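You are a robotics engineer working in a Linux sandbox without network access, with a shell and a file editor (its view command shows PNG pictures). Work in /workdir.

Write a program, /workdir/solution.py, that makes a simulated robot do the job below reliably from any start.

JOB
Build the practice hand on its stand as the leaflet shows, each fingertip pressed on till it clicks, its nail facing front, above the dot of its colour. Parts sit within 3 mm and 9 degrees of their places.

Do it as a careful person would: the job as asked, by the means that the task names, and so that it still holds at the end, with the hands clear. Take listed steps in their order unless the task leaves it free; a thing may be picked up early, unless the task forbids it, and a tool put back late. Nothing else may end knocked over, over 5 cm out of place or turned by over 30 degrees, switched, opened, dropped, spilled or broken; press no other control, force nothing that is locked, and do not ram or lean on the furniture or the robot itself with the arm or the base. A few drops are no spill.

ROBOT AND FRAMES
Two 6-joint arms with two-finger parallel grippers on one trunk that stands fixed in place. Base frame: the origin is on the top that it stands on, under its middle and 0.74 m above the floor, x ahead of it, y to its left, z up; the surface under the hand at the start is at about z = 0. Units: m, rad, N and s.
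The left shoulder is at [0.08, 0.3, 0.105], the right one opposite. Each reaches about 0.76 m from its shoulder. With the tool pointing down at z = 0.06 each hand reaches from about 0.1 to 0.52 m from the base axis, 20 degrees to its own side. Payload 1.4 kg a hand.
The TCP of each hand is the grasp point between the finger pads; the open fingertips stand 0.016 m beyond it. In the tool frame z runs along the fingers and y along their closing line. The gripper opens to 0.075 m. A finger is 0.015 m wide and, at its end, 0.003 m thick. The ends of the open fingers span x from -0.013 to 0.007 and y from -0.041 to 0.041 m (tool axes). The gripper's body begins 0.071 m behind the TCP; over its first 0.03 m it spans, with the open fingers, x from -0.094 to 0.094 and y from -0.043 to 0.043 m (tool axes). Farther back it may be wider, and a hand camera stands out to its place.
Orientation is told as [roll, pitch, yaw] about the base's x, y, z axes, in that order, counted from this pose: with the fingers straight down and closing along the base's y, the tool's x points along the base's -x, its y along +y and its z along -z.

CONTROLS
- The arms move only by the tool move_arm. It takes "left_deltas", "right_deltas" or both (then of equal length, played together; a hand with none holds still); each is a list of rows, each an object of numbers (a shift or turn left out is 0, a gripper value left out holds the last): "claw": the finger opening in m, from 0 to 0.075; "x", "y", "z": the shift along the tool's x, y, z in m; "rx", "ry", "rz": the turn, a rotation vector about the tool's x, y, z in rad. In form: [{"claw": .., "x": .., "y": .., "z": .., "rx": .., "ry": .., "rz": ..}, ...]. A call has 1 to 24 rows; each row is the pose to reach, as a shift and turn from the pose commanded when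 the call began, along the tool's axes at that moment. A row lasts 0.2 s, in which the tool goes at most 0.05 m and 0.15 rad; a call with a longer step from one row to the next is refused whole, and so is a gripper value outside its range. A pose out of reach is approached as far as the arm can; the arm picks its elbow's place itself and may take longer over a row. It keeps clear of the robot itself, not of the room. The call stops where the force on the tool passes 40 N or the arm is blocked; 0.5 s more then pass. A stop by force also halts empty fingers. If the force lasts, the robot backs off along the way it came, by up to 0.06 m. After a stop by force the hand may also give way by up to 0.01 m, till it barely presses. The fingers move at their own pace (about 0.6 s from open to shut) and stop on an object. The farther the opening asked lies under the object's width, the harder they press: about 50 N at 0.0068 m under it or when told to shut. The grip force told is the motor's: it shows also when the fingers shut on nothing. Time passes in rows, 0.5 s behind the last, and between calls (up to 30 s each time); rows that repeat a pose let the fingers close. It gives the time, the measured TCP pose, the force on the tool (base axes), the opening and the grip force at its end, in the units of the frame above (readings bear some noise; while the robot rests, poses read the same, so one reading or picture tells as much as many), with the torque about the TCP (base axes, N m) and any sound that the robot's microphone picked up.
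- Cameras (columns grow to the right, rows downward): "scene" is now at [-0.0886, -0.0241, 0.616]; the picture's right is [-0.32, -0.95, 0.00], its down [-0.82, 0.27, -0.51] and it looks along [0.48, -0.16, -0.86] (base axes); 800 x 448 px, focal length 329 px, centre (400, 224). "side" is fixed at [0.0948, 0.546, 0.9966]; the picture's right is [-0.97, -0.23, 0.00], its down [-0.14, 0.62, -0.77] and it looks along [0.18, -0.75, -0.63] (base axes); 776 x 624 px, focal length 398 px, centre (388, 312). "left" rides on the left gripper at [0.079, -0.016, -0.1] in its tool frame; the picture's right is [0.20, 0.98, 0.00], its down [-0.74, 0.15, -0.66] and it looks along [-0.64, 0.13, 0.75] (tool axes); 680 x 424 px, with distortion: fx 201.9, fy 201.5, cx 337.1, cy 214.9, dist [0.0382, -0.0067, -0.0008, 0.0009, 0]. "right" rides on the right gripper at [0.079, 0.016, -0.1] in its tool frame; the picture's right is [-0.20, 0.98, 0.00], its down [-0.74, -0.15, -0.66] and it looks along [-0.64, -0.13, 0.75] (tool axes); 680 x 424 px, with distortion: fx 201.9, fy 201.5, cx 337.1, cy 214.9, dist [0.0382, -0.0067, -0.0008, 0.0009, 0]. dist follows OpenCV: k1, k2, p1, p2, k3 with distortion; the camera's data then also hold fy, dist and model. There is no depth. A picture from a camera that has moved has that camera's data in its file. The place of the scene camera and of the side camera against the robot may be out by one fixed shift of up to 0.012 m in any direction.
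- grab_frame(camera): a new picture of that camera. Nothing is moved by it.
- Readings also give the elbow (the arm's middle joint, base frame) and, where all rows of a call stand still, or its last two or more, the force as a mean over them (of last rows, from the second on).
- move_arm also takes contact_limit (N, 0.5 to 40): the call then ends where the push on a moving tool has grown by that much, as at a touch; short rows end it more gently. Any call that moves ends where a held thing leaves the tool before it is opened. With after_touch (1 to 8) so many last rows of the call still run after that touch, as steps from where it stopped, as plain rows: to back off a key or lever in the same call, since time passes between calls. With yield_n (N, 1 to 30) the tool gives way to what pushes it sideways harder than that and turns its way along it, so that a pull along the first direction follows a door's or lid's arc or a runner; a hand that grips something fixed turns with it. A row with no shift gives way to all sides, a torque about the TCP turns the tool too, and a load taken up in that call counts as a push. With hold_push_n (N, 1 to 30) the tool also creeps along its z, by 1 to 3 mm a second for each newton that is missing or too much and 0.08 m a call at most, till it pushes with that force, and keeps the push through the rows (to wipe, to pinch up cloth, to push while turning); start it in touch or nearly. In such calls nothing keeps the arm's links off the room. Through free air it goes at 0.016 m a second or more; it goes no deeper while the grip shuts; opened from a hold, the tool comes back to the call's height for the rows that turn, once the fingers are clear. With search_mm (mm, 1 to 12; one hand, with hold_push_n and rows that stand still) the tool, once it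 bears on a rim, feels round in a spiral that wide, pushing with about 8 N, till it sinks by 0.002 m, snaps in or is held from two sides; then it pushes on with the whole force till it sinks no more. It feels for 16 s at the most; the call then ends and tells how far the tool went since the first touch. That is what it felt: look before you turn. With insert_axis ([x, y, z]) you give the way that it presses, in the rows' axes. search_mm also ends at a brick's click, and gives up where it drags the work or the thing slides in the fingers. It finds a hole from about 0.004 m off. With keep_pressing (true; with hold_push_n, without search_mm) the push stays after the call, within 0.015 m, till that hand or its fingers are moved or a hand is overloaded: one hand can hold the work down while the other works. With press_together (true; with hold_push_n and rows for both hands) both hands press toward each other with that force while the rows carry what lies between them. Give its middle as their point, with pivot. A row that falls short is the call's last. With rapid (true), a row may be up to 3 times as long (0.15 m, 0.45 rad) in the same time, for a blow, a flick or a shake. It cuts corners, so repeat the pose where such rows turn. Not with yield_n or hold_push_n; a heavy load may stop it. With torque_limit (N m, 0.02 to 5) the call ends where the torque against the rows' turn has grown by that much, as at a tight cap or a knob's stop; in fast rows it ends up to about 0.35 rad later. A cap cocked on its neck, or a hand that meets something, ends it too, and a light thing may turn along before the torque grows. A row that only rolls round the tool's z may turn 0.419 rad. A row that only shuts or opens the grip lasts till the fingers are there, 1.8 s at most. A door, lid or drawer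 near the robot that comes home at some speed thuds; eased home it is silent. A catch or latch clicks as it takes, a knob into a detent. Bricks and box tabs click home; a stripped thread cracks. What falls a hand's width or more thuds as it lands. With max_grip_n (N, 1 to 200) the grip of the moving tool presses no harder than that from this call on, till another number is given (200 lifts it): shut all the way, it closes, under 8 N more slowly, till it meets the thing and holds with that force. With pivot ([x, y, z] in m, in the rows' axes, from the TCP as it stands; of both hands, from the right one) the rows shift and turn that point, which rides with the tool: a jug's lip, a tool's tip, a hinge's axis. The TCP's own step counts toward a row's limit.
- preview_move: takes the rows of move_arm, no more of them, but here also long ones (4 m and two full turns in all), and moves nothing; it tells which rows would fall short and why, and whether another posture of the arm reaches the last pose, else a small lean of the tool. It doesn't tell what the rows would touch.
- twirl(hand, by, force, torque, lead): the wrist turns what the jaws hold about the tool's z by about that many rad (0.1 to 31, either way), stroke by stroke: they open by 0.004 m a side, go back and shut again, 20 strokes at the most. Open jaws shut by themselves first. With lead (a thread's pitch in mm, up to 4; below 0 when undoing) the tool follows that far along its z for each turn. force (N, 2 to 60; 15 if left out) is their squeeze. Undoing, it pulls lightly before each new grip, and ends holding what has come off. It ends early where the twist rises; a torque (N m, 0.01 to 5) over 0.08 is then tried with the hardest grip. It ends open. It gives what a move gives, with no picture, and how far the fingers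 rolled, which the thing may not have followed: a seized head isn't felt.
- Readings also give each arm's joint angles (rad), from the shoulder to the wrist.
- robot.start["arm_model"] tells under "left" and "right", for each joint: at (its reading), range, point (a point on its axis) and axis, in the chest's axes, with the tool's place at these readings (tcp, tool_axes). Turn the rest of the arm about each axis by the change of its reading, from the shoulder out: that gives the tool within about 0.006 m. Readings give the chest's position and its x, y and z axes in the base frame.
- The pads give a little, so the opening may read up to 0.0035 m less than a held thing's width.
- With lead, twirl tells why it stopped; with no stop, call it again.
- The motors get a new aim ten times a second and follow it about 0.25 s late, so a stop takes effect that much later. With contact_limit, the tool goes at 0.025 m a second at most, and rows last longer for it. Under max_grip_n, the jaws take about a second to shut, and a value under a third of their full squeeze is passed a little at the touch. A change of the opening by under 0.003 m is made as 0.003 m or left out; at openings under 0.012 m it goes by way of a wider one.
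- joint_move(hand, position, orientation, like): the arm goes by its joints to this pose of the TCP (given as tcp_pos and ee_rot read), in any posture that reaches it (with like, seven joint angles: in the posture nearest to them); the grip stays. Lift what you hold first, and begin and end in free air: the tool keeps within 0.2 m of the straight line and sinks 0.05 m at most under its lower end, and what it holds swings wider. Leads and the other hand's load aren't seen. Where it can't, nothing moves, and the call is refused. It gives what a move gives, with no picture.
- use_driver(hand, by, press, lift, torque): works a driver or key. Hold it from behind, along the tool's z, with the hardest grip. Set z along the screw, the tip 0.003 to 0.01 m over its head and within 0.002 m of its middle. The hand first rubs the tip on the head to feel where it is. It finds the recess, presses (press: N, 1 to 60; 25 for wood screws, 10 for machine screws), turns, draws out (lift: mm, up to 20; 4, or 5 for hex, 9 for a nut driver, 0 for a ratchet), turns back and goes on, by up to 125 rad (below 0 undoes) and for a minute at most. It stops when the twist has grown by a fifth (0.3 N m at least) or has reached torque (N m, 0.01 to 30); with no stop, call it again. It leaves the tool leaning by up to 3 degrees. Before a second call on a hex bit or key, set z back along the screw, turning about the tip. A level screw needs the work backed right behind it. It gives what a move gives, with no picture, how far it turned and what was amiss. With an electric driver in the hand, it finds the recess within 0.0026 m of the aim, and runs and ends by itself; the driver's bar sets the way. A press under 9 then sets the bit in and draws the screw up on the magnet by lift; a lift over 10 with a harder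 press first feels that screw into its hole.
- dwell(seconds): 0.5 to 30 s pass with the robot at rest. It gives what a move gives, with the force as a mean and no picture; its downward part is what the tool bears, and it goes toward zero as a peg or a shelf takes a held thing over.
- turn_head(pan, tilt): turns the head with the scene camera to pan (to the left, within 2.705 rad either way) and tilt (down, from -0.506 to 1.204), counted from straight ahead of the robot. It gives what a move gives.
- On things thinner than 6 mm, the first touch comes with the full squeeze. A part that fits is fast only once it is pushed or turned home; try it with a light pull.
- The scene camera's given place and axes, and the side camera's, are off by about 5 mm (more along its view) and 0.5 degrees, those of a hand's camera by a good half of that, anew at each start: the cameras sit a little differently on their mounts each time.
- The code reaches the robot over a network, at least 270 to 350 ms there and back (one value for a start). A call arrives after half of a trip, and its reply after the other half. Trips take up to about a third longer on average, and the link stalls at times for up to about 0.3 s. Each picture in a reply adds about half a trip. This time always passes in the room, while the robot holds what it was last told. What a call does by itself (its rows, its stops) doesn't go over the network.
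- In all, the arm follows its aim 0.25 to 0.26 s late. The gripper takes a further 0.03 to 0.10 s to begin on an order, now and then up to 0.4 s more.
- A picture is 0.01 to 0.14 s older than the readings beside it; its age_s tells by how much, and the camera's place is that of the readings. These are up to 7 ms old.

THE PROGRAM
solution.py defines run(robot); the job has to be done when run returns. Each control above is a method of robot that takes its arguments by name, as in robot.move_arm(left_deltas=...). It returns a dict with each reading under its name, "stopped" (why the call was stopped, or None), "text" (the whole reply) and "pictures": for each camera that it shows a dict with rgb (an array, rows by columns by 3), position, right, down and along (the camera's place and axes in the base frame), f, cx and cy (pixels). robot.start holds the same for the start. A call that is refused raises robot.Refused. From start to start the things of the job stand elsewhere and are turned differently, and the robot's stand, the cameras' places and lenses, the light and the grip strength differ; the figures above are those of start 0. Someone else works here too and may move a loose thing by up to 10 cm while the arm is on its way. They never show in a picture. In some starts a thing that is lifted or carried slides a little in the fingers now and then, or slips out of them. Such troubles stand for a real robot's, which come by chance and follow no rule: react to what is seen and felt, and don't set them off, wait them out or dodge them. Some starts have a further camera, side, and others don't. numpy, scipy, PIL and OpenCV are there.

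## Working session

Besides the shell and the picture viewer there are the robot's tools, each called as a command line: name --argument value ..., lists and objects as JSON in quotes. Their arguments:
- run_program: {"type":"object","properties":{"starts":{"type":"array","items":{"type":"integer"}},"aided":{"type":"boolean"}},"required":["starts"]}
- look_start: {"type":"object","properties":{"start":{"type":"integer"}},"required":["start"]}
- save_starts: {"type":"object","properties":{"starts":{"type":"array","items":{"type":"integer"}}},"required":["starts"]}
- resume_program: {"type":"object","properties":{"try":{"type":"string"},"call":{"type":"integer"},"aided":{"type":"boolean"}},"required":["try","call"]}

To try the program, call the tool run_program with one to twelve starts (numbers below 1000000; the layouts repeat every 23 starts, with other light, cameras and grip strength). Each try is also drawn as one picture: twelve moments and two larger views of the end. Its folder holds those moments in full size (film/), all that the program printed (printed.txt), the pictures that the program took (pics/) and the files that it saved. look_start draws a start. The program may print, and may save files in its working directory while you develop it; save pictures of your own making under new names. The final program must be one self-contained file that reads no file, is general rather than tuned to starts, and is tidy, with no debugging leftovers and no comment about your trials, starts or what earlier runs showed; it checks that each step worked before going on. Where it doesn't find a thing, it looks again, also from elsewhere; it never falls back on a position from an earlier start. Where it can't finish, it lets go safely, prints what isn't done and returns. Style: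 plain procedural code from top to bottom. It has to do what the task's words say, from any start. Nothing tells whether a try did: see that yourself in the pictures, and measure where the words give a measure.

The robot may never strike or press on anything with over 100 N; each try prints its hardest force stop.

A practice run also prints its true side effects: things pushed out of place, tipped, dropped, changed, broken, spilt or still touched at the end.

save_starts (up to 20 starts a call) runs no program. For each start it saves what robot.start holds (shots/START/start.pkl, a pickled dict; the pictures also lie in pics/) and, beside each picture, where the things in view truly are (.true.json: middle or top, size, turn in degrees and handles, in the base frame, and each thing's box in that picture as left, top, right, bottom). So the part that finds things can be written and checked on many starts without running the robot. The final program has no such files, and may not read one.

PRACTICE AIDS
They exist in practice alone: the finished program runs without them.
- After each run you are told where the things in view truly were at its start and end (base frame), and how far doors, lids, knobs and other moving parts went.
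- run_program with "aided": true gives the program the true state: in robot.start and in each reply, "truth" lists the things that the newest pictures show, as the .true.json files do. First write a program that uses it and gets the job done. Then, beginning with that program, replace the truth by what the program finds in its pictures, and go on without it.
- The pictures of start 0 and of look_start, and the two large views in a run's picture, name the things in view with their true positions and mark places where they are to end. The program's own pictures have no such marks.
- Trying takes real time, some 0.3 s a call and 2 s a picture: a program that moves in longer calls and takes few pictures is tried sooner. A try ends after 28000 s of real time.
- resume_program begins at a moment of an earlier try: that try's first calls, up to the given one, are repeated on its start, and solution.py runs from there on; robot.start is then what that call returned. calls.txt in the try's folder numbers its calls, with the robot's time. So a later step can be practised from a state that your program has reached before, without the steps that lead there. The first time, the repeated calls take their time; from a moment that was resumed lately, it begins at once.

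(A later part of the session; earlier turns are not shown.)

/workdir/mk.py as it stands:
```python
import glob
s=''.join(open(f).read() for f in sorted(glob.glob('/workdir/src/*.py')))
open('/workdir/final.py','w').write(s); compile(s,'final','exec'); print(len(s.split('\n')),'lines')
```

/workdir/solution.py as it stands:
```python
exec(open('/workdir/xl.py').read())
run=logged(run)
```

```bash
cd /workdir && cat src/i_plan.py src/i_regrip.py
```

```text
# ---------------------------------------------------------------- finding ways

FREE = 0.022
JOINT_REACH = np.array([0.45, 0.45, 0.4, 0.27, 0.2, 0.14])
TUCKED = np.array([-0.6, 1.45, 1.45, 0, 0])


def carried_balls(job, hand, gap):
    held = job['arms'][hand]['holds']
    balls = gripper_balls(hand, gap)
    return balls if held is None else np.vstack([balls, load_balls(held, job['things'][held]['pose'])])


def between(a, b, step=0.012):
    return np.linspace(a, b, int(norm((b - a) * JOINT_REACH) / step) + 2)


def way_out(job, hand, q, gap):
    """The way (joint angles, from q on) that leads best from a tight spot into free air, in up to three legs."""
    foot, balls, obstacles = foot_of(job, hand), carried_balls(job, hand, gap), surroundings(job, hand)
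    chain, steps, (out, across, _) = q[None], np.arange(0, 0.125, 0.007), turn(EZ * q[0]).T
    for _ in range(3):
        T, best, most = forward(foot, chain[-1]), chain[-1:], -np.inf
        back, side = -T[:3, 2], T[:3, 0]
        for pitch, way in product((0, 2.5, -2.5), (back, EZ + back, EZ, EZ - out, EZ + out, EZ + back - side, EZ + back + side, side, -side)):
            leg = backward(foot, np.array([pose(turn(across * pitch * d) @ T[:3, :3], T[:3, 3] + d * unit(way)) for d in steps]))
            room = room_for(job, hand, leg, balls, obstacles, FREE)
            worst = np.minimum.accumulate(room)
            gain = np.where(worst >= min(0.5 * room[0], room[0] - 0.001), room + 3 * (worst - room[0]) - 0.04 * steps, -np.inf)
            if gain.max() > most + 0.002:
                best, most = leg[:gain.argmax() + 1], gain.max()
            if most > FREE - 0.006:
                return np.vstack([chain, best[1:]])
        chain = np.vstack([chain, best[1:]])
        if len(best) == 1:
            break
    return chain


def find_way(job, hand, start, goal, gap):
    """Corners (joint angles) of a free way from start to goal; None if none is found."""
    foot, random = foot_of(job, hand), job['random']
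    balls, obstacles = carried_balls(job, hand, gap), surroundings(job, hand)
    misread = misreading(job['arms'][hand])
    ends = np.clip([start, goal], LOWEST + misread + 0.01, HIGHEST + misread - 0.01)
    slack = room_for(job, hand, ends, balls, obstacles)
    slack = np.minimum(0.7 * slack, slack - 0.001)

    def is_free(q):
        need = (slack + 0.12 * norm((q[:, None] - ends) * JOINT_REACH)).min(1)
        return room_for(job, hand, q, balls, obstacles) >= np.minimum(need, 0.027)

    def grow(tree, target):
        way = min(tree, key=lambda way: norm((way[-1] - target) * JOINT_REACH))
        line = between(way[-1], target)
        free = np.cumprod(is_free(line)).sum()
        tree.append(way + [target if free == len(line) else line[max(free - 3, 0)]])
        return free == len(line)

    trees = [[ends[0]]], [[ends[1]]]
    for k in range(300):
        end, tree = ends[k % 2], trees[k % 2]
        if grow(tree, trees[1 - k % 2][-1][-1]):
            corners, way = trees[0][-1] + trees[1][-1][::-1], [ends[0]]
            while corners:
                farthest = next(n for n in range(len(corners))[::-1] if n == 0 or is_free(between(way[-1], corners[n])).all())
                way, corners = way + [corners[farthest]], corners[farthest + 1:]
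            return way
        raised = backward(foot, moved(forward(foot, end), 0.1 * EZ))
        around = raised if k % 6 < 2 and np.isfinite(raised).all() else np.r_[end[0], TUCKED] if k % 6 < 4 else end
        grow(tree, around + (k > 3) * random.uniform(0.1, 0.6) * random.normal([0, -0.4, -0.4, -0.4, 0, 0]))
    return None


def get_clear(job, hand):
    """Leave a tight spot."""
    chain = way_out(job, hand, joints_of(job, hand), job['arms'][hand]['gap'])
    if len(chain) > 1:
        follow(job, hand, chain[1:])


def is_parked(job, hand):
    return abs(joints_of(job, hand) - PARKED[hand]).max() < 0.15


def park(job, hand):
    if not is_parked(job, hand):
        go_to(job, hand, PARKED[hand])


def travel(job, hand, goal, claw=None):
    park(job, OTHER[hand])
    go_to(job, hand, goal, claw)


def go_to(job, hand, goal, claw=None):
    """Take the arm to the goal (joint angles) through free air."""
    get_clear(job, hand)
    corners = find_way(job, hand, joints_of(job, hand), goal, max(job['arms'][hand]['gap'], claw or 0))
    require(corners is not None, 'there is no free way')
    follow(job, hand, [q for a, b in zip(corners, corners[1:]) for q in [*between(a, b, 0.045)[1:], b]], claw)


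def come_near(job, hand, T, gap, claw=None):
    """Travel to the free air nearest to a tool pose; gives the rest of the way, counted from that pose's joint angles."""
    chain = way_out(job, hand, backward(foot_of(job, hand), T), gap)
    travel(job, hand, chain[-1], claw)
    return chain[::-1] - chain[0]


# ---------------------------------------------------------------- choosing grips

BACK_OFF = 0.022
SLACK, LEEWAY = 0.003, 0.0014
END_ON = -40  # at this tilt of the tool its camera looks along a held part, and cannot tell how that leans


def peg_length(name):
    return abs(peg_of(name)[2]) * MM


def half_width(name, z, around):
    """Half the width of a part's body at height z (mm), along a line turned from front-to-back."""
    rows = SHAPES[name]['lofts'][0] / MM
    a, b, r = (np.interp(z, rows[:, 0], rows[:, k]) for k in (1, 2, 3))
    return (a - r) * abs(np.sin(around * DEG)) + (b - r) * abs(np.cos(around * DEG)) + r


def grip_spots(name):
    """Where a part can be held: height (mm), turn of the closing line from front-to-back (degrees), depth in the jaws (mm), cost."""
    if name == 'wrist':
        return [(z, around, depth, 0.5 * (around > 0) + 0.5 * (around % 90 > 0)) for z in (32, 22) for around in (0, 60, 75, 90, 105, 120) for depth in (1, 8)]
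    if name == 'palm':
        return [(z, around, depth, cost) for z, around, cost in ((68, 0, 0), (52, 0, 0.1), (36, 0, 0.4), (0, 90, 3), (-4, 90, 3)) for depth in (1, 8)]
    if name in FINGERS:
        length = FINGERS[name][0]
        spots = [(length - 7, 9, 0.3), (length - 13, 6, 0.1), (0.6 * length, 2, 0), (0.6 * length, 11, 0.4)]
    else:
        spots = [(11, 7, 0), (13, 10, 0.2), (11, 12.5, 0.6)]
    return [(z, around, depth, cost) for z, depth, cost in spots for around in range(-75, 91, 15)]


def skew_of(tools):
    """How far the jaws close askew on a part's oval, which may turn it: from 0 to 1."""
    return 2 * abs(tools[..., 0, 1] * tools[..., 1, 1])


def grips_on(name):
    """Tool poses in a part's axes that hold it, with the width between the jaws and a cost for each."""
    tilts = np.r_[-130:-60:10, -60:61:5, 70:131:10]
    leans = np.array([spin(EY, -tilt * DEG) @ pose(POINTING_DOWN) for tilt in tilts])
    tools, widths, costs = [], [], []
    for z, around, depth, cost in grip_spots(name):
        width = round(4 * half_width(name, max(z, 5), around)) / 2 * MM
        for half_turn in (0, 180):
            each = shift(0, 0, z * MM) @ spin(EZ, (around + half_turn) * DEG) @ leans @ shift((0.5 + 0.2 * depth) * MM, 0, -depth * MM)
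            fits = clearance([obstacle(SHAPES[name], np.eye(4))], balls_at(each, gripper_balls('left', width + 0.008)), 0.01) > 0.0015
            tools.append(each[fits])
            widths.append(np.full(fits.sum(), width))
            costs.append(cost + 0.6 * skew_of(each[fits]) + ((tilts[fits] - 10) / 60) ** 2 + 1.5 * np.exp(-((tilts[fits] - END_ON) / 20) ** 2))
    return dict(tool=np.concatenate(tools), width=np.concatenate(widths), cost=np.concatenate(costs))


def grip_costs(job, hand, name, grips, place, obstacles=None):
    """What it costs to take or leave a part at a place with each grip; without obstacles, a quick guess."""
    tools, foot = where(job, place['on']) @ place['seat'] @ grips['tool'], foot_of(job, hand)
    rows = np.flatnonzero((tools[:, 2] @ CORNER_BALLS[0].T - CORNER_BALLS[1]).min(1) > 0)
    opening = LEEWAY if place['final'] else SLACK
    stages = [(tools[rows], opening), (tools[rows] @ shift(0, 0, -BACK_OFF), opening), (shift(0, 0, peg_length(name) + 0.012) @ tools[rows], -0.001)]
    angles = np.array([backward(foot, T) for T, _ in stages])
    frames = link_frames(foot, angles[0])
    pressed = place['final'] and name in TIPS
    effort = torques(frames, frames[-1][:, :3, 3], -25 * EZ * pressed)
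    ease = ease_at(job, hand, np.vstack([angles, [angles[0] + effort / STIFFNESS]])).min(0)
    room = np.where(ease > 0.05, 0.012, -1.0)
    if obstacles is not None:
        for q, opening in zip([*angles, angles[:2].mean(0)], [opening, opening, -0.001, opening]):
            for width in np.unique(grips['width']):
                some = np.flatnonzero((room > 0.0006) & (grips['width'][rows] == width))
                room[some] = np.minimum(room[some], room_for(job, hand, q[some], gripper_balls(hand, width + 2 * opening), obstacles, 0.012))
    costs = np.full(len(tools), np.inf, np.float32)
    cost = 0.002 / np.maximum(room, 0.0006) + 0.04 / np.maximum(ease, 0.05) + 0.6 * (obstacles is None)
    cost += 0.3 * norm(effort[:, 3:]) + 5 * pressed * skew_of(grips['tool'][rows]) + 2.5 * place['socket'] * np.maximum(1.2 - angles[0, :, 2], 0)
    costs[rows] = np.where(room > 0.0006, cost, np.inf)
    return costs


CORNER_BALLS = np.array([(5, 0, 16, 1000), (-94, 0, -49, 1000), (88, 0, -113, 1000), (-44, 50, -79, 1000), (-44, -50, -79, 1000)]) * MM, np.array([0, 0, 24, 12, 12]) * MM


# ---------------------------------------------------------------- planning the way of a part

def ground_at(job, place):
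    """The height of what a loose part would rest on there."""
    tops = [PLATES[name] * MM for name in known(job) if name in ('stand', *HOLDERS)
            and distance(SHAPES[name]['lofts'][:1], carry(inverse(where(job, name)), place[None]) * [1, 1, 0] - 0.005 * EZ) < 0]
    return max(tops, default=0.0)


def height_of(job, name, T):
    """How far a part at pose T is above the table or a plate."""
    points = carry(T, SHAPES[name]['hull'])
    lowest = points[points[:, 2].argmin()]
    return lowest[2] - ground_at(job, lowest)


def is_upright(name, T):
    return T[2, 2] > np.cos((3 if name == 'wrist' else 14) * DEG)


def free_spots(job, name, base, span):
    """Random spots, on the holders or between what stands on the table, that are level within one radius and free within another."""
    random, plates = job['random'], [where(job, plate) for plate in ('stand', *HOLDERS)]
    spots = [carry(T, random.uniform(-1, 1, (15, 3)) * [0.1 - base, 0.12 - base, 0]) for T in plates[1:]]
    spots += [random.dirichlet([0.4] * 6, 40) @ [T[:3, 3] for T in (*plates, where(job, 'leaflet'), *FOOT.values())]]
    stores = np.array([(where(job, on) @ T)[:3, 3] for on, T in STORES.values()])
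    things = [each for hand in HANDS for each in surroundings(job, hand, [name, *HOLDERS])]
    for spot in np.vstack(spots):
        grounds = {ground_at(job, spot + base * turn(EZ * angle)[0]) for angle in np.arange(8) * np.pi / 4}
        spot = np.r_[spot[:2], max(grounds)]
        room = min(norm(stores - spot).min() - base - 0.008, clearance(things, np.r_[spot, span][None, None])[0])
        if len(grounds) == 1 and room > 0.005 and sample(job['clutter'], spot[None, :2] / CELL + 50)[0] < 0.002:
            yield spot


def resting_places(job, name, rested):
    """Some places where a part can be left to be taken anew: in its socket on the holder, standing, or lying as it once rested."""
    places = [dict(on=STORES[name][0], seat=STORES[name][1] @ spin(EZ, half), socket=True, cost=3) for half in (0, np.pi) if name not in TIPS]
    attitudes = [(np.eye(3), 2 if name in TIPS else 2.5 if name == 'wrist' else 6)]
    attitudes += [(rested[:3, :3], 2.5)] * int(abs(rested[2, 2]) < 0.2)
    for R, cost in attitudes:
        outline = SHAPES[name]['hull'] @ R.T
        low = outline[outline[:, 2] < outline[:, 2].min() + 0.015]
        middle = np.r_[low[:, :2].min(0) / 2 + low[:, :2].max(0) / 2, low[:, 2].min()]
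        for spot in free_spots(job, name, *(norm((points - middle)[:, :2]).max() + 0.008 for points in (low, outline))):
            seats = [shift(*spot) @ spin(EZ, yaw) @ pose(R, -middle) for yaw in (np.arange(6) + job['random'].random()) * 60 * DEG]
            places += [dict(on=None, seat=seat, socket=False, cost=cost + 0.5 * (spot[2] == 0)) for seat in seats]
    return [dict(place, final=False) for place in places]


def cheapest_chain(costs, grip_cost, place_cost, goals):
    """The cheapest way from the first place to a goal in at most three moves, as (cost, [(from, grip, to), ...])."""
    best, chains = np.float32([0] + [np.inf] * (len(costs) - 1)), [[]] * len(costs)
    for _ in range(3):
        taking = best[:, None] + costs
        source = taking.argmin(0)
        leaving = taking.min(0) + grip_cost + costs + place_cost[:, None]
        grip = leaving.argmin(1)
        better = leaving.min(1) < best
        chains = [chains[source[grip[k]]] + [(source[grip[k]], grip[k], k)] if better[k] else chains[k] for k in range(len(costs))]
        best = np.minimum(best, leaving.min(1))
    goal = min(goals, key=lambda k: best[k])
    return best[goal], chains[goal]


def plan_moves(job, name):
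    """The moves (hand, grip, place) that bring a part to its seat; empty if there are none."""
    grips, (on, seat) = grips_on(name), SEATS[name]
    count = len(grips['cost'])
    for T in [T for part, T in job['tried'] if part == name]:
        grips['cost'] += 1.0 * (np.einsum('nij,ij->n', grips['tool'][:, :3, :3], T[:3, :3]) > 1 + 2 * np.cos(12 * DEG))
    places = [dict(on=None, seat=where(job, name), socket=False, final=False, cost=0)]
    places += [dict(on=on, seat=T, socket=True, final=True, cost=0) for T in alike(name, seat)]
    goals, obstacles = range(1, len(places)), [surroundings(job, hand, [name]) for hand in HANDS]
    costs, checked = np.zeros((0, 2 * count), np.float32), set()
    for limit in (5.5, 11, 17, np.inf, np.inf, np.inf):
        costs = np.vstack([costs] + [np.concatenate([grip_costs(job, hand, name, grips, place) for hand in HANDS]) for place in places[len(costs):]])
        while True:
            cost, chain = cheapest_chain(costs, np.float32(np.tile(grips['cost'], 2)), np.float32([place['cost'] for place in places]), goals)
            doubtful = {(k, grip // count) for a, grip, b in chain for k in (a, b)} - checked
            if not doubtful:
                break
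            for k, side in doubtful:
                costs[k, side * count:][:count] = grip_costs(job, HANDS[side], name, grips, places[k], obstacles[side])
            checked |= doubtful
        if cost < limit:
            return [(HANDS[grip // count], {key: value[grip % count] for key, value in grips.items()}, dict(places[b], total=cost)) for _, grip, b in chain]
        places += resting_places(job, name, places[0]['seat'])
    return []
```

```bash
cd /workdir && cat src/k_hands.py src/m_run.py
```

```text
# ---------------------------------------------------------------- taking a part

def in_jaws(job, hand, name, spread):
    """Let a held part have moved in the jaws, by millimetres and milliradians in the tool's axes."""
    stir(job, name, where(job, hand), np.array(spread) * MM)


def make_sure(job, hand, name):
    """Look, and make sure that a thing is where it is taken to be, or at least near by."""
    view, root = look(job, hand), name
    while job['things'][root]['on'] is not None:
        root = job['things'][root]['on']
    spread = doubt(5, 3, 0.05, 0.1) if root in PLATES else doubt(3, 12, 0.5, 0.2)
    if support(view, root) < 0.45 and search_near(job, view, root, shift(*where(job, root)[:3, 3]), spread):
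        view = look(job, hand)
    require(min(support(view, root), support(view, name) + 0.1) > 0.25, f'the {name} is not where it was')


def check_hold(job, hand, name):
    """Look, and make sure that a part is still in the jaws; find it anew if it has slid in them."""
    view, arm = look(job, hand), job['arms'][hand]
    require(arm['gap'] > 0.008, f'the {name} has left the jaws')
    if support(view, name) < max(0.35, 0.87 * arm['support']) and search_near(job, view, name, where(job, hand), SLIDE):
        view = look(job, hand)
    arm['support'] = support(view, name)


SLIDE = np.array([4, 0.1, 4, 8, 70, 8]) * MM


def grasp(job, hand, name, grip):
    """Close the jaws on a part."""
    arm, claw = job['arms'][hand], min(grip['width'] + 2 * SLACK, 0.075)

    def tool(back):
        return where(job, name) @ grip['tool'] @ shift(0, 0, -back)

    rest = come_near(job, hand, tool(BACK_OFF), claw, claw)
    make_sure(job, hand, name)
    follow(job, hand, backward(foot_of(job, hand), tool(BACK_OFF)) + rest)
    make_sure(job, hand, name)
    trim(job, hand, np.eye(4), tool(BACK_OFF), np.array([1.5, 0.7, 3, 25, 25, 25]) * MM, 2)
    follow(job, hand, straight(job, hand, tool(0)))
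    look(job, hand)
    trim(job, hand, np.eye(4), tool(0), np.array([0.9, 0.6, 1.2, 15, 20, 20]) * MM, 3)
    send(job, hand, [arm['aim']], claw=0, max_grip_n=7)
    send(job, hand, [arm['aim']] * 2, claw=0, max_grip_n=200)
    if abs(arm['gap'] - grip['width']) > 0.005:
        back_away(job, hand, claw)
        require(False, f'the jaws did not close on the {name}')
    thing = job['things'][name]
    arm.update(holds=name, clicks=job['clicks'], grip=grip,
               haven=dict(on=thing['on'], seat=thing['pose'], socket=thing['on'] is not None, final=False, cost=0))
    hand_over(job, name, hand)
    in_jaws(job, hand, name, (0.4, 1.0, 0.4, 25, 15, 25))
    loosen(job, name, doubt(0, 8 * skew_of(grip['tool']) * (name in TIPS), 0))
    arm['support'] = support(look(job, hand), name)


def lift(job, hand, name):
    height = peg_length(name) + 0.006 + 2 * slop_at(joints_of(job, hand))
    follow(job, hand, straight(job, hand, moved(where(job, hand), height * EZ), 0.003))
    in_jaws(job, hand, name, (0.3, 0.3, 0.3, 10, 15, 10))
    check_hold(job, hand, name)


def back_away(job, hand, claw):
    """Open the jaws and draw back."""
    arm = job['arms'][hand]
    relax(job, hand)
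    send(job, hand, [arm['aim']] * 2, claw=claw)
    follow(job, hand, straight(job, hand, where(job, hand) @ shift(0, 0, -BACK_OFF), 0.005))


# ---------------------------------------------------------------- putting a part in its place

def carry_over(job, hand, name, on, seat, depth):
    """Bring the held part to a little above the mouth of a place."""
    gap = job['arms'][hand]['gap']

    def tool(above):
        return shift(0, 0, above) @ where(job, on) @ seat @ inverse(job['things'][name]['pose'])

    height = depth + 0.004 + 2.5 * slop_at(backward(foot_of(job, hand), tool(0)))
    require(np.isfinite(height), f'the place is out of reach as the gripper now holds the {name}')
    rest = come_near(job, hand, tool(height), gap)
    in_jaws(job, hand, name, (0.2, 0.1, 0.2, 4, 6, 4))
    if on is not None:
        make_sure(job, hand, on)
    check_hold(job, hand, name)
    room = room_for(job, hand, backward(foot_of(job, hand), tool(0)[None]), gripper_balls(hand, gap), surroundings(job, hand))
    require(room > -0.0015, f'there is no room for the gripper as it now holds the {name}')
    follow(job, hand, backward(foot_of(job, hand), tool(height)) + rest)


def lead_of(name, seat):
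    """The point with which a part comes down on a seat, with level axes, in the part's axes."""
    up = seat[2, :3]
    return pose(seat[:3, :3].T, (SHAPES[name]['hull'] @ up).min() * up)


def misfit(job, name, on, seat):
    """How far a part's leading end is from where it ends up, in the axes of what it goes on."""
    return offset(where(job, on) @ seat @ lead_of(name, seat), where(job, name) @ lead_of(name, seat))


def land(job, hand, name, on, seat, depth, play, aside=np.zeros(3)):
    """Hover over a place and lower the part to its mouth by the shoulder alone, which leaves the other joints still.
    Gives the height at which it stops; if that is above the mouth, it has slid down in the jaws."""
    lead, slop = lead_of(name, seat), slop_at(joints_of(job, hand))
    for height in 0.0015 + slop * np.array([2.5, 1.8]):
        look(job, hand)
        goal = shift(*aside) @ where(job, on) @ seat @ lead @ shift(0, 0, depth + height)
        sinking = joint_slopes(foot_of(job, hand), joints_of(job, hand), goal) @ SHOULDER
        lever, allowed = -sinking[2], np.array([play, play, 0.0005 + slop, 0.012, 0.012, 0.02])
        drift = sinking / lever * [1, 1, 0, 1, 1, 1]
        trim(job, hand, job['things'][name]['pose'] @ lead, nudged(goal, -(height + 0.001) * drift), allowed, drift=drift)
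    now = misfit(job, name, on, seat)
    require(norm(now[3:5]) < 4 * DEG and job['arms'][hand]['gap'] > 0.008, f'the {name} is not held level over its place')
    for _ in range(2):
        q, turn_by = joints_of(job, hand), (now[2] - depth) / lever + max(0.004 / lever, 3 * lever / STIFFNESS[1])
        follow(job, hand, np.linspace(q, q + SHOULDER * turn_by, int(abs(turn_by) * lever / 0.004) + 2)[1:], in_free_air=False)
        now = misfit(job, name, on, seat)
        if now[2] < depth + 0.001:
            return now[2]
    slid = max(now[2] - depth - 0.001, 0)
    job['things'][name]['pose'] = inverse(where(job, hand)) @ moved(where(job, name), -slid * EZ)
    stir(job, name, where(job, hand), np.r_[slid, 0, slid, 0, 0, 0] / 3)
    return now[2]


def set_down(job, hand, name, on, seat):
    """Stand or lay the held part on the table or a holder's top."""
    seat = moved(seat, -height_of(job, name, where(job, on) @ seat) * EZ)
    carry_over(job, hand, name, on, seat, 0)
    require(land(job, hand, name, on, seat, 0, 0.002) < 0.006, f'the {name} does not come down')


def slant_for(name):
    """A plumb push on a tip beside the wrist would tip the hand over: the share of it to add towards the wrist."""
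    return -0.26 * (name == 'red tip')


def push(job, hand, name, on, seat, steps):
    """Push a held part down as it is now turned: each step is a height, a downward force, two sideways forces and a twist."""
    lead, slant = lead_of(name, seat), slant_for(name) * (on in FINGERS)
    end = where(job, on) @ seat @ lead @ spin(EZ, misfit(job, name, on, seat)[5])
    bear(job, hand, job['things'][name]['pose'] @ lead,
         [(end @ shift(0, 0, height), np.array([x + slant * down, y, -down, 0, 0, twist])) for height, down, x, y, twist in steps])
    return misfit(job, name, on, seat)


def slide_home(job, hand, name, on, seat):
    """Ease a part from the mouth of its socket down towards its seat, wiggling where it catches; tells whether it is in."""
    now, wiggles, enough = misfit(job, name, on, seat), [1.5, 2.5, 3.5, 5], 0.006 if on in FINGERS else 0.0012
    while now[2] > enough and norm(now[:2]) < 0.004:
        before, low = now[2], max(now[2] - 0.005, -0.002)
        now = push(job, hand, name, on, seat, [((before + low) / 2, 1, 0, 0, 0)] + [(low, 2, 0, 0, 0)] * 2)
        if now[2] > max(enough, before - 0.0012):
            if not wiggles:
                break
            force, low = wiggles.pop(0), now[2] - 0.003
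            rounds = np.repeat([0, 180, 90, 270, 45, 225, 135, 315], 2) * DEG
            wiggle = [(low, 3, force * np.cos(t), force * np.sin(t), 0.1 * force * np.sin(2 * t + 1)) for t in rounds]
            now = push(job, hand, name, on, seat, wiggle + [(low, 3, 0, 0, 0)] * 2)
    return now[2] < max(enough, peg_length(name) / 2) and norm(now[:2]) < 0.004


def insert(job, hand, name, on, seat):
    """Put the held part into its socket, or a tip over its stud; where it misses, try beside that and turned."""
    depth, tries = peg_length(name), np.mgrid[-3:4, -1:2, -3:4].reshape(3, -1).T
    tries = tries[norm(tries * [1, 2.1, 1.05 if name in FINGERS else 2.3]).argsort()]
    for k, (ahead, across, twist) in enumerate([tries[0], *tries[:15]]):
        if k % 4 == 0:
            carry_over(job, hand, name, on, seat, depth)
        turned, closing = seat @ spin(EZ, 6.5 * twist * DEG), where(job, hand)[:3, 1] * [1, 1, 0]
        aside = 0.0014 * ahead * np.cross(EZ, closing) + 0.0011 * across * closing
        if land(job, hand, name, on, turned, depth, 0.00035, aside) < depth - 0.0015 and slide_home(job, hand, name, on, turned):
            return
        relax(job, hand)
        shake(job, on)
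        in_jaws(job, hand, name, (0.3, 0.1, 0.3, 5, 15, 5))
        above = shift(0, 0, depth + 0.003 + 2.5 * slop_at(joints_of(job, hand)))
        follow(job, hand, straight(job, hand, above @ where(job, on) @ turned @ inverse(job['things'][name]['pose'])))
    require(False, f'the {name} does not go in')


def bring(job, hand, name, place):
    (insert if place['socket'] else set_down)(job, hand, name, place['on'], place['seat'])


def press(job, hand, name):
    """Press a tip on till it clicks, and push back sideways as the hand begins to lean."""
    (on, seat), clicks = SEATS[name], job['arms'][hand]['clicks']
    now, side = misfit(job, name, on, seat), np.zeros(2)
    for force in np.arange(5, 33, 1.5):
        if job['clicks'] == clicks:
            astray = now[:2] + 0.0005 * slant_for(name) * force * EX[:2]
            side = np.clip(side - 250 * astray, -0.25 * force, 0.25 * force)
            now = push(job, hand, name, on, seat, [(now[2] - 0.002, force, *side, 0)] * 3)
    require(job['clicks'] > clicks, f'the {name} does not click')


def let_go(job, hand, name, place):
    """Leave the held part at its place."""
    arm = job['arms'][hand]
    if place['socket']:
        put(job, name, *(expected_place(job, name) if place['final'] else (place['on'], place['seat'], IN_SOCKET)))
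        shake(job, place['on'])
    else:
        hand_over(job, name, None)
        loosen(job, name, doubt(1.5, 4))
        settle(job, name)
    arm['holds'] = None
    back_away(job, hand, arm['gap'] + 0.0008 + 2 * (LEEWAY if place['final'] else SLACK))
    make_sure(job, hand, name)


def put_aside(job, hand, name):
    """Bring the held part back to where it came from, or else to a free place; gives the place."""
    arm = job['arms'][hand]
    came_from, obstacles = where(job, arm['haven']['on']) @ arm['haven']['seat'], surroundings(job, hand)
    grip = dict(tool=inverse(job['things'][name]['pose'])[None], width=np.array([arm['gap']]))
    places = [arm['haven']] + resting_places(job, name, came_from)
    costs = np.array([place['cost'] + grip_costs(job, hand, name, grip, place, obstacles)[0] for place in places])
    for k in costs.argsort()[:3]:
        if arm['gap'] > 0.008 and np.isfinite(costs[k]) and attempt(bring, job, hand, name, places[k]):
            return places[k]
    if arm['gap'] > 0.008:
        job['things'][name]['pose'] = inverse(arm['grip']['tool'])
        T = shift(0, 0, 0.004 + peg_length(name) * arm['haven']['socket']) @ came_from @ arm['grip']['tool']
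        follow(job, hand, come_near(job, hand, T, arm['gap']) + backward(foot_of(job, hand), T))
    return dict(arm['haven'], socket=False)


def put_back(job, hand):
    """Get rid of a part that has not got home; a tip that has not clicked stays on its stud."""
    arm = job['arms'][hand]
    name, place = arm['holds'], arm['haven']
    if arm['gap'] > 0.008 and not place['final']:
        attempt(lift, job, hand, name)
        place = put_aside(job, hand, name)
    if arm['gap'] > 0.008:
        attempt(let_go, job, hand, name, place)
    else:
        forget(job, name)
        arm['holds'] = None


# ---------------------------------------------------------------- the job

STEPS = (['wrist'], ['palm'], ['thumb', 'little finger', 'ring finger', 'index finger', 'long finger'],
         ['red tip', 'blue tip', 'teal tip', 'pink tip', 'yellow tip'])


def hand_shots(job):
    """Pictures of the hand on its stand, from its front and its back."""
    stand = where(job, 'stand')
    return close_shots(job, carry(stand, 0.14 * EZ), lambda _: [unit(EZ + side * stand[:3, 1]) for side in (-1, 1)], 0.21)


def overview(job):
    """Pictures of the whole table, from a little elsewhere each time."""
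    aside, shots = np.eye(6)[0] * 0.15 * np.sin(2.4 * job['surveys']), []
    job['surveys'] += 1
    for hand in HANDS:
        for q in SURVEYS[hand]:
            swing_to(job, hand, q + aside)
            shots.append(take_shot(job, hand))
        swing_to(job, hand, PARKED[hand])
    return shots


def survey(job):
    """Look over the table, keep what is still where it was, and find everything else."""
    shots = overview(job)
    if job['tried'] and job['tried'][-1][0] not in job['placed']:
        forget(job, job['tried'][-1][0])
    for name in known(job):
        loosen(job, name, doubt(2, 1, 0, 0) if name in PLATES else doubt(0.5, 1))
    if known(job):
        check_things(job, shots, known(job))
    lost = [name for name in PLATES if name not in known(job)]
    if lost:
        find_plates(job, shots, lost)
        require(set(PLATES) <= set(known(job)), 'the leaflet, the stand or a holder is not seen')
    if set(lost) & set(HOLDERS):
        tell_holders(job, shots)
    doubtful, job['room'] = [name for name in SEATS if name in missing(job) or name in job['placed']], []
    for name in missing(job):
        put(job, name, *expected_place(job, name))
    map_clutter(job, shots)
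    if doubtful:
        check_things(job, shots + (hand_shots(job) if job['placed'] else []), doubtful)
    strike_off_lost(job)
    find_loose(job, shots)


def strike_off_lost(job):
    for record in (job['placed'], job['done']):
        record.intersection_update(known(job))


def move_part(job, hand, name, grip, place):
    """Take a part and put it at a place; a tip that already sits on its stud is only pressed on."""
    job['tried'].append((name, grip['tool']))
    grasp(job, hand, name, grip)
    if name not in job['placed']:
        lift(job, hand, name)
        bring(job, hand, name, place)
    if place['final']:
        job['arms'][hand]['haven'] = place
        job['placed'].add(name)
        if name in TIPS:
            press(job, hand, name)
        job['done'].add(name)
    let_go(job, hand, name, place)


def build(job):
    """Do what is left of the leaflet's steps."""
    for step in STEPS:
        for _ in range(5 * len(step)):
            left = [name for name in step if name not in job['done']]
            plans = ((name, plan_moves(job, name)) for name in left if name in known(job))
            name, moves = next((each for each in plans if each[1]), (None, None))
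            if moves:
                move_part(job, moves[0][0], name, *moves[0][1:])
            else:
                break
        left = [name for name in step if name not in job['done']]
        require(not left, 'the ' + ', '.join(left) + ' cannot be found or reached')


def clear_hands(job):
    """Empty both hands and park them."""
    for hand in HANDS:
        if job['arms'][hand]['holds']:
            put_back(job, hand)
        if job['surveys']:
            park(job, hand)
        else:
            take_aim(job, hand)
            rise(job, hand)
            swing_to(job, hand, PARKED[hand])


def work(job):
    """Take up the job from how things stand, and check the finished hand."""
    clear_hands(job)
    survey(job)
    build(job)
    check_things(job, hand_shots(job), list(SEATS))
    strike_off_lost(job)
    require(job['done'].issuperset(SEATS), 'a part is no longer in its place')
    clear_hands(job)


def run(robot):
    job = new_job(robot)
    if any(attempt(work, job) for _ in range(10)):
        print('The practice hand is built.')
    else:
        attempt(clear_hands, job)
        print('Not done: ' + (', '.join(name for name in SEATS if name not in job['done']) or 'parking the arms') + '.')
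```

```bash
cd /workdir && python3 mk.py && cp final.py solution.py && cat kz.py kz2.py && ls runs/040_start*/ | head -30 && ls old
```

```text
2139 lines
def parts_room(hand,q,gap=.028):
    "room by kind, for read joint angles (n,6)"
    foot=FOOT[hand]; other=OTHER[hand]; links,tool=arm_balls(foot,q),forward(foot,q); placed=balls_at(tool,gripper_balls(hand,gap))
    balls=np.vstack([arm_balls(FOOT[other],PARKED[other]),balls_at(forward(FOOT[other],PARKED[other]),OTHER_HAND)])
    oth=[post(x,y,z-r,z+r,r) for x,y,z,r in balls]+[post(0.06,0.3*SIDE[other],0,0.1,0.06)]
    bulky=balls_at(tool,OTHER_HAND)[:,:,None]
    itself=(norm(bulky[...,:3]-links[:,None,:7,:3])-bulky[...,3]-links[:,None,:7,3]).min((1,2))+.012
    both=np.concatenate([placed,links[:,2:]],1)
    return np.c_[clearance(CAMERA_POLE,both,.08),clearance([post(0.06,0.3*SIDE[hand],0,0.11,0.07)],placed,.08),itself,clearance(oth,both,.08),(both[...,2]-both[...,3]).min(1)]
exec(open('/workdir/rs.py').read()); exec(open('/workdir/kz.py').read())
import re,collections
D=[d for f in glob.glob('runs/040_*/kz.pkl') for d in pickle.load(open(f,'rb'))]
B=[];FREEQ=[]
for h,kind,qs,t,rd in D:
    m=re.search(r'\(row (\d+): (.*?); short by ([\d.]+) m and ([\d.]+) rad',t)
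    if not m: FREEQ.append((h,qs[-1])); continue
    k=int(m[1])-1
    if k==0: continue
    st=offset(forward(FOOT[h],qs[k-1]),forward(FOOT[h],qs[k])); f=np.clip(1-float(m[3])/max(norm(st[:3]),1e-6),0,1) if norm(st[:3])>.004 else .5
    B.append((h,m[2],qs[k-1]+f*(qs[k]-qs[k-1]),k,qs[k-1]))
if __name__=='__main__':
  print(len(D),len(FREEQ),collections.Counter((h,w) for h,w,*_ in B))
  for why_ in set(b[1] for b in B):
    R=np.array([parts_room(h,q[None])[0] for h,w,q,k,_ in B if w==why_ and k>=12])
    if not len(R): continue
    am=R[:,:4].argmin(1)
    for k,n in enumerate(('pole','foot','self','other')):
        if (am==k).any(): print(why_,n,(am==k).sum(),np.percentile(R[am==k,k]*1e3,[0,5,25,50,75,95,100]).round())
runs/040_start12/:
calls.txt
film
film.png
kz.pkl
log.txt
pics
printed.txt
solution.py

runs/040_start5/:
calls.txt
film
film.png
kz.pkl
log.txt
pics
printed.txt
solution.py
a_math.py
c_sight.py
collect.py
d_view.py
src_020
src_036
stub_full.py
```

run_program --starts '[19,17]'

```text
start 19: the program ran to its end; ended at 1424 s after 703 calls; force stops 0; side effects: none; picture: runs/041_start19/film.png
truly, at the start (base frame, m): hand stand middle [0.269, -0.214, 0.012], turned 143.0 degrees; practice little finger middle [0.355, -0.475, 0.033], turned -90.0 degrees; wrist piece middle [0.178, 0.144, 0.033], turned -98.0 degrees; palm piece middle [0.282, 0.128, 0.055], turned -98.0 degrees; practice finger middle [0.355, -0.397, 0.041], turned -90.0 degrees; practice long finger middle [0.355, -0.514, 0.047], turned -90.0 degrees; practice finger middle [0.355, -0.553, 0.041], turned -90.0 degrees; practice thumb middle [0.441, -0.42, 0.027], turned 160.0 degrees; blue fingertip middle [0.255, -0.436, 0.034], turned -90.0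 degrees; yellow fingertip middle [0.255, -0.397, 0.034], turned -90.0 degrees; pink fingertip middle [0.255, -0.514, 0.034], turned -90.0 degrees; red fingertip middle [0.255, -0.475, 0.034], turned -90.0 degrees; finger holder middle [0.305, -0.475, 0.012], turned -90.0 degrees; palm holder middle [0.233, 0.136, 0.01], turned -98.0 degrees; practice hand leaflet middle [0.513, 0.013, 0.133], turned -93.0 degrees; purple t-shirt middle [0.449, -0.806, 0.046], its own corners (two of the hem, then the upper outer ends) [[0.547, -0.849, 0.002], [0.515, -0.83, 0.002], [0.545, -0.767, 0.031], [0.544, -0.78, 0.004]], the middle of its top edge [0.39, -0.785, 0.079], 12% lying open
truly, at the end (base frame, m): hand stand middle [0.269, -0.214, 0.012], turned 143.0 degrees; practice little finger middle [0.291, -0.24, 0.163], turned -36.0 degrees; wrist piece middle [0.264, -0.22, 0.037], turned 144.0 degrees; palm piece middle [0.254, -0.213, 0.097], turned 144.0 degrees; practice finger middle [0.273, -0.227, 0.171], turned -36.0 degrees; practice long finger middle [0.255, -0.214, 0.177], turned -36.0 degrees; practice finger middle [0.237, -0.201, 0.171], turned -36.0 degrees; practice thumb middle [0.215, -0.185, 0.129], turned 144.0 degrees; blue fingertip middle [0.291, -0.24, 0.2], turned 143.0 degrees; teal fingertip middle [0.273, -0.227, 0.216], turned 142.0 degrees; yellow fingertip middle [0.255, -0.214, 0.228], turned 147.0 degrees; pink fingertip middle [0.238, -0.201, 0.217], turned 144.0 degrees; red fingertip middle [0.215, -0.185, 0.165], turned 145.0 degrees; finger holder middle [0.305, -0.475, 0.012], turned -90.0 degrees
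Trouble in work: the move was stopped (it fell short).
The practice hand is built.

start 17: the program ran to its end; ended at 1944 s after 845 calls; force stops 0; side effects: none; picture: runs/041_start17/film.png
truly, at the start (base frame, m): hand stand middle [0.403, -0.253, 0.012], turned 156.0 degrees; practice little finger middle [0.12, -0.127, 0.033], turned 135.0 degrees; wrist piece middle [0.604, -0.438, 0.033], turned 139.0 degrees; palm piece middle [0.535, -0.517, 0.055], turned 139.0 degrees; practice finger middle [0.175, -0.182, 0.041], turned 135.0 degrees; practice long finger middle [0.093, -0.1, 0.047], turned 135.0 degrees; practice finger middle [0.065, -0.072, 0.041], turned 135.0 degrees; practice thumb middle [0.058, -0.147, 0.026], turned 167.0 degrees; blue fingertip middle [0.228, -0.074, 0.024], turned -157.0 degrees; teal fingertip middle [0.136, -0.001, 0.034], turned 135.0 degrees; yellow fingertip middle [0.275, -0.114, 0.024], turned 90.0 degrees; pink fingertip middle [0.164, -0.029, 0.034], turned 135.0 degrees; red fingertip middle [0.191, -0.056, 0.034], turned 135.0 degrees; palm holder middle [0.568, -0.48, 0.01], turned 139.0 degrees; practice hand leaflet middle [0.266, -0.583, 0.133], turned 141.0 degrees; finger holder middle [0.156, -0.092, 0.012], turned 135.0 degrees
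truly, at the end (base frame, m): hand stand middle [0.403, -0.253, 0.012], turned 156.0 degrees; practice little finger middle [0.43, -0.274, 0.163], turned -24.0 degrees; wrist piece middle [0.4, -0.26, 0.037], turned 156.0 degrees; palm piece middle [0.388, -0.255, 0.097], turned 156.0 degrees; practice finger middle [0.41, -0.265, 0.171], turned -24.0 degrees; practice long finger middle [0.39, -0.256, 0.177], turned -24.0 degrees; practice finger middle [0.37, -0.247, 0.171], turned -24.0 degrees; practice thumb middle [0.345, -0.235, 0.129], turned 156.0 degrees; blue fingertip middle [0.431, -0.273, 0.201], turned 160.0 degrees; teal fingertip middle [0.41, -0.264, 0.217], turned 158.0 degrees; yellow fingertip middle [0.39, -0.255, 0.228], turned 156.0 degrees; pink fingertip middle [0.37, -0.247, 0.216], turned 159.0 degrees; red fingertip middle [0.345, -0.235, 0.164], turned 152.0 degrees; practice hand leaflet middle [0.266, -0.583, 0.133], turned 141.0 degrees
Trouble in travel: the move was stopped (it fell short).
Trouble in work: the thumb is not held level over its place.
Trouble in work: the ring finger is not where it was.
The practice hand is built.
```

```bash
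cd /workdir && export OMP_NUM_THREADS=1 OPENBLAS_NUM_THREADS=1 && cat rs.py && python3 kz2.py && cat runs/040_start5/solution.py && grep -n "fell short\|short by" runs/041_start1[79]/calls.txt | cut -c1-400 | head
```

```text
"shots from a run's pics"
exec(open('/workdir/t16.py').read().split("if __name__")[0])
def shots_of(run,lo,hi,job):
    grabs=[int(l.split()[0]) for l in open(f'runs/{run}/calls.txt') if 'grab_frame' in l]
    files=sorted(glob.glob(f'runs/{run}/pics/*.png')); files=[f for f in files if not os.path.basename(f).startswith('000')]
    assert len(files)==len(grabs),(len(files),len(grabs))
    out=[]
    for c,f in zip(grabs,files):
        if lo<=c<=hi:
            p=json.load(open(f[:-3]+'json')); p['rgb']=cv2.imread(f)[:,:,::-1].copy(); h=f.split('_')[-1][:-4]
            read=backward(FOOT[h],camera_as_told(p)@inverse(MOUNT[h]))
            out.append(dict(hand=h,picture=p,stance=dict(read=read,sag=sag(read),way=np.zeros(6),gap=job['arms'][h]['gap'])))
    return out
def show(job,shots,path,n=3,z=1,crop=None):
    ims=[]
    for v in revisit(job,shots):
        fork=dict(job,**deepcopy({k:job[k] for k in('arms','things','cov')})); fit_view(fork,v); ims.append(draw(v,v['lines'],z,crop,' '.join('%s %.0f'%(k[:3],100*l['support']) for k,l in v['lines'].items() if k in PLATES)))
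    tile(ims,n,path)
def load_view(run,n,key='state'):
    d=pickle.load(open(f'runs/{run}/views/{n:03d}.pkl','rb')); job=d[key]; p=dict(d['pic'],rgb=cv2.imdecode(d['pic']['rgb'],1))
    return job,d['hand'],dict(hand=d['hand'],picture=p,stance=stance(job,d['hand']))
def last_view(run): return max(int(os.path.basename(f)[:3]) for f in glob.glob(f'runs/{run}/views/*.pkl'))
def last_cp(run,k=-1): return pickle.load(open(sorted(glob.glob(f'runs/{run}/cp_*.pkl'),key=lambda f:int(f.split('cp_')[1][:-4]))[k],'rb'))
def why(job,hand,q,balls=None):
    "what limits the room at q"
    balls=carried_balls(job,hand,job['arms'][hand]['gap']) if balls is None else balls
    obs=surroundings(job,hand); foot=foot_of(job,hand); q=q[None]
    names=[n for n in known(job) if not rides_on(job,n,hand)]; names+=['robot']*(len(obs)-len(names)-len(job['room'])-len(CAMERA_POLE))+['room']*len(job['room'])+['pole']*len(CAMERA_POLE)
    links,placed=arm_balls(foot,q),balls_at(forward(foot,q),balls); out={}
    for n,o in zip(names,obs):
        for t,b in(('grip',placed),('link',links[:,2:])):
            c=clearance([o],b)[0]
            if c<.03: out[n+'/'+t]=min(out.get(n+'/'+t,9),round(c*1e3,1))
    for t,b in(('grip',placed),('link',links[:,2:])):
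        c=(b[...,2]-b[...,3]-sample(job['clutter'],b[...,:2]/CELL+50)).min()
        if c<.03: out['clutter/'+t]=round(c*1e3,1)
    return round(room_for(job,hand,q,balls,obs)[0]*1e3,1),q[0].round(2),{k:float(v) for k,v in out.items()}
def cmap(job,path):
    im=cv2.resize((job['clutter']/.2*255).astype(np.uint8),None,fx=8,fy=8,interpolation=cv2.INTER_NEAREST); im=cv2.cvtColor(im,cv2.COLOR_GRAY2BGR)
    for n in known(job):
        p=carry(where(job,n),SHAPES[n]['hull'])[:,:2]/CELL*8+404
        cv2.polylines(im,[cv2.convexHull(p.astype(np.int32))],True,(0,255,0) if n in PLATES else (0,160,255),1)
    for f in (*FOOT.values(),np.eye(4)): cv2.circle(im,tuple((f[:2,3]/CELL*8+404).astype(int)),20,(255,0,0),1)
    im=im[::-1,300:]
    if path: cv2.imwrite(path,im)
    return im
5215 2540 Counter({('right', "the arm would meet the robot's body"): 642, ('right', 'the arm would meet the other arm'): 455, ('left', "the arm would meet the robot's body"): 446, ('right', 'joint 4 at its end (1 is at the shoulder)'): 290, ('left', 'the arm would meet the other arm'): 267, ('left', 'joint 4 at its end (1 is at the shoulder)'): 207, ('right', 'joint 6 at its end (1 is at the shoulder)'): 119, ('left', 'joint 6 at its end (1 is at the shoulder)'): 65, ('right', 'the arm is stretched'): 41, ('right', "the arm can't take that pose from this posture"): 29, ('left', 'the arm is stretched'): 29, ('right', 'joint 4, 6 at its end (1 is at the shoulder)'): 16, ('left', "the arm can't take that pose from this posture"): 14, ('right', 'joint 3 at its end (1 is at the shoulder)'): 9, ('left', 'joint 4, 6 at its end (1 is at the shoulder)'): 8, ('left', 'joint 5 at its end (1 is at the shoulder)'): 6, ('right', 'joint 2 at its end (1 is at the shoulder)'): 6, ('right', 'joint 5 at its end (1 is at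 the shoulder)'): 5, ('left', 'joint 3 at its end (1 is at the shoulder)'): 5, ('left', 'joint 2 at its end (1 is at the shoulder)'): 5, ('right', 'joint 4, 5 at its end (1 is at the shoulder)'): 3, ('right', 'joint 2, 3 at its end (1 is at the shoulder)'): 3, ('left', 'joint 4, 5 at its end (1 is at the shoulder)'): 2, ('left', 'joint 1 at its end (1 is at the shoulder)'): 1, ('left', 'joint 3, 6 at its end (1 is at the shoulder)'): 1, ('left', 'joint 5, 6 at its end (1 is at the shoulder)'): 1})
the arm would meet the robot's body pole 171 [-27. -24. -11.  -2.  10.  35.  44.]
the arm would meet the robot's body foot 480 [-26. -20. -12.  -3.  10.  26.  45.]
the arm would meet the robot's body self 209 [-25. -21. -12.  -4.  11.  30.  44.]
the arm would meet the robot's body other 58 [-19. -14.   1.  12.  27.  39.  55.]
joint 3 at its end (1 is at the shoulder) foot 2 [31. 32. 32. 33. 34. 34. 34.]
joint 4 at its end (1 is at the shoulder) pole 33 [-29.  -2.   7.  22.  38.  48.  80.]
joint 4 at its end (1 is at the shoulder) foot 4 [22. 22. 23. 27. 36. 45. 47.]
joint 4 at its end (1 is at the shoulder) self 2 [32. 32. 33. 35. 36. 37. 37.]
joint 4 at its end (1 is at the shoulder) other 4 [13. 16. 28. 38. 43. 43. 43.]
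joint 6 at its end (1 is at the shoulder) pole 3 [14. 17. 29. 44. 54. 62. 63.]
joint 6 at its end (1 is at the shoulder) foot 7 [13. 17. 26. 45. 46. 48. 49.]
joint 6 at its end (1 is at the shoulder) self 3 [ 5. 11. 33. 61. 64. 66. 67.]
joint 5 at its end (1 is at the shoulder) pole 1 [-14. -14. -14. -14. -14. -14. -14.]
joint 4, 5 at its end (1 is at the shoulder) pole 1 [71. 71. 71. 71. 71. 71. 71.]
the arm would meet the other arm pole 50 [-27.  -9.   6.  18.  29.  40.  80.]
the arm would meet the other arm other 617 [-27. -20.  -7.   6.  22.  37.  72.]
the arm is stretched other 6 [17. 19. 31. 48. 58. 63. 63.]
the arm can't take that pose from this posture other 2 [14. 15. 20. 27. 34. 39. 41.]
joint 4, 6 at its end (1 is at the shoulder) pole 1 [27. 27. 27. 27. 27. 27. 27.]
joint 2 at its end (1 is at the shoulder) foot 1 [26. 26. 26. 26. 26. 26. 26.]
exec(open('/workdir/xl.py').read()); exec(open('/workdir/kz.py').read())
import re
def main(robot):
    job=new_job(robot); clear_hands(job); rng=np.random.default_rng(start_of(robot)); data=[]; t0=time.time()
    for h in HANDS: send(job,h,[job['arms'][h]['aim']]*4,claw=.028)
    while time.time()-t0<1200:
        h=HANDS[int(rng.random()<.6)]; arm=job['arms'][h]; now=forward(FOOT[h],arm['aim']); kind=rng.choice(4,p=[.35,.35,.1,.2])
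        q=rng.uniform(LOWEST+.05,HIGHEST-.05,(300,6)); q[:,0]=-SIDE[h]*(rng.uniform(1.1,2.1,300) if kind in(0,3) else rng.uniform(-1,2.2,300)); q[:,1]=rng.uniform(-.8,1.2,300); q[:,3]=1.5-2.2*rng.random(300)**2; q[:,4]*=.8
        T=forward(FOOT[h],q); q=q[(T[:,2,3]>0.005)&(T[:,2,3]<.42)&(T[:,2,2]<.1)]
        r=parts_room(h,q); q=q[(r[:,kind]<0)&(r[:,kind]>-.03)&(r[:,:4].argmin(1)==kind)&(r[:,4]>-.01)]
        for b in q[:3]:
            d=rng.normal(size=(30,6)); d=d/norm(d*JOINT_REACH)[:,None]*.1; a=np.clip(b+d,LOWEST+.03,HIGHEST-.03); ra=parts_room(h,a); a=a[np.minimum(ra[:,:4].min(1),ra[:,4]+.05).argmax()]
            for mid in (np.r_[a[0]+SIDE[h]*.6,a[1:]],np.r_[a[0]+SIDE[h]*.6,0,1.2,a[3:]]):
                qs=np.vstack([np.linspace(arm['aim'],mid,9)[1:],np.linspace(mid,a,5)[1:],np.linspace(a,b,13)[1:]])
                if parts_room(h,qs[:12])[:,:4].min()>.03: break
            else: continue
            rows=[dict(zip(ROW_KEYS,offset(now,T).tolist())) for T in forward(FOOT[h],qs)]
            try: t=robot.preview_move(**{h+'_deltas':rows})['text']
            except robot.Refused as e: print('REF',e); continue
            data.append((h,kind,qs,t,{k:job['arms'][k]['read'] for k in HANDS}))
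            if len(data)%50==0: pickle.dump(data,open('kz.pkl','wb'))
    pickle.dump(data,open('kz.pkl','wb')); print(len(data))
run=logged(main)
```

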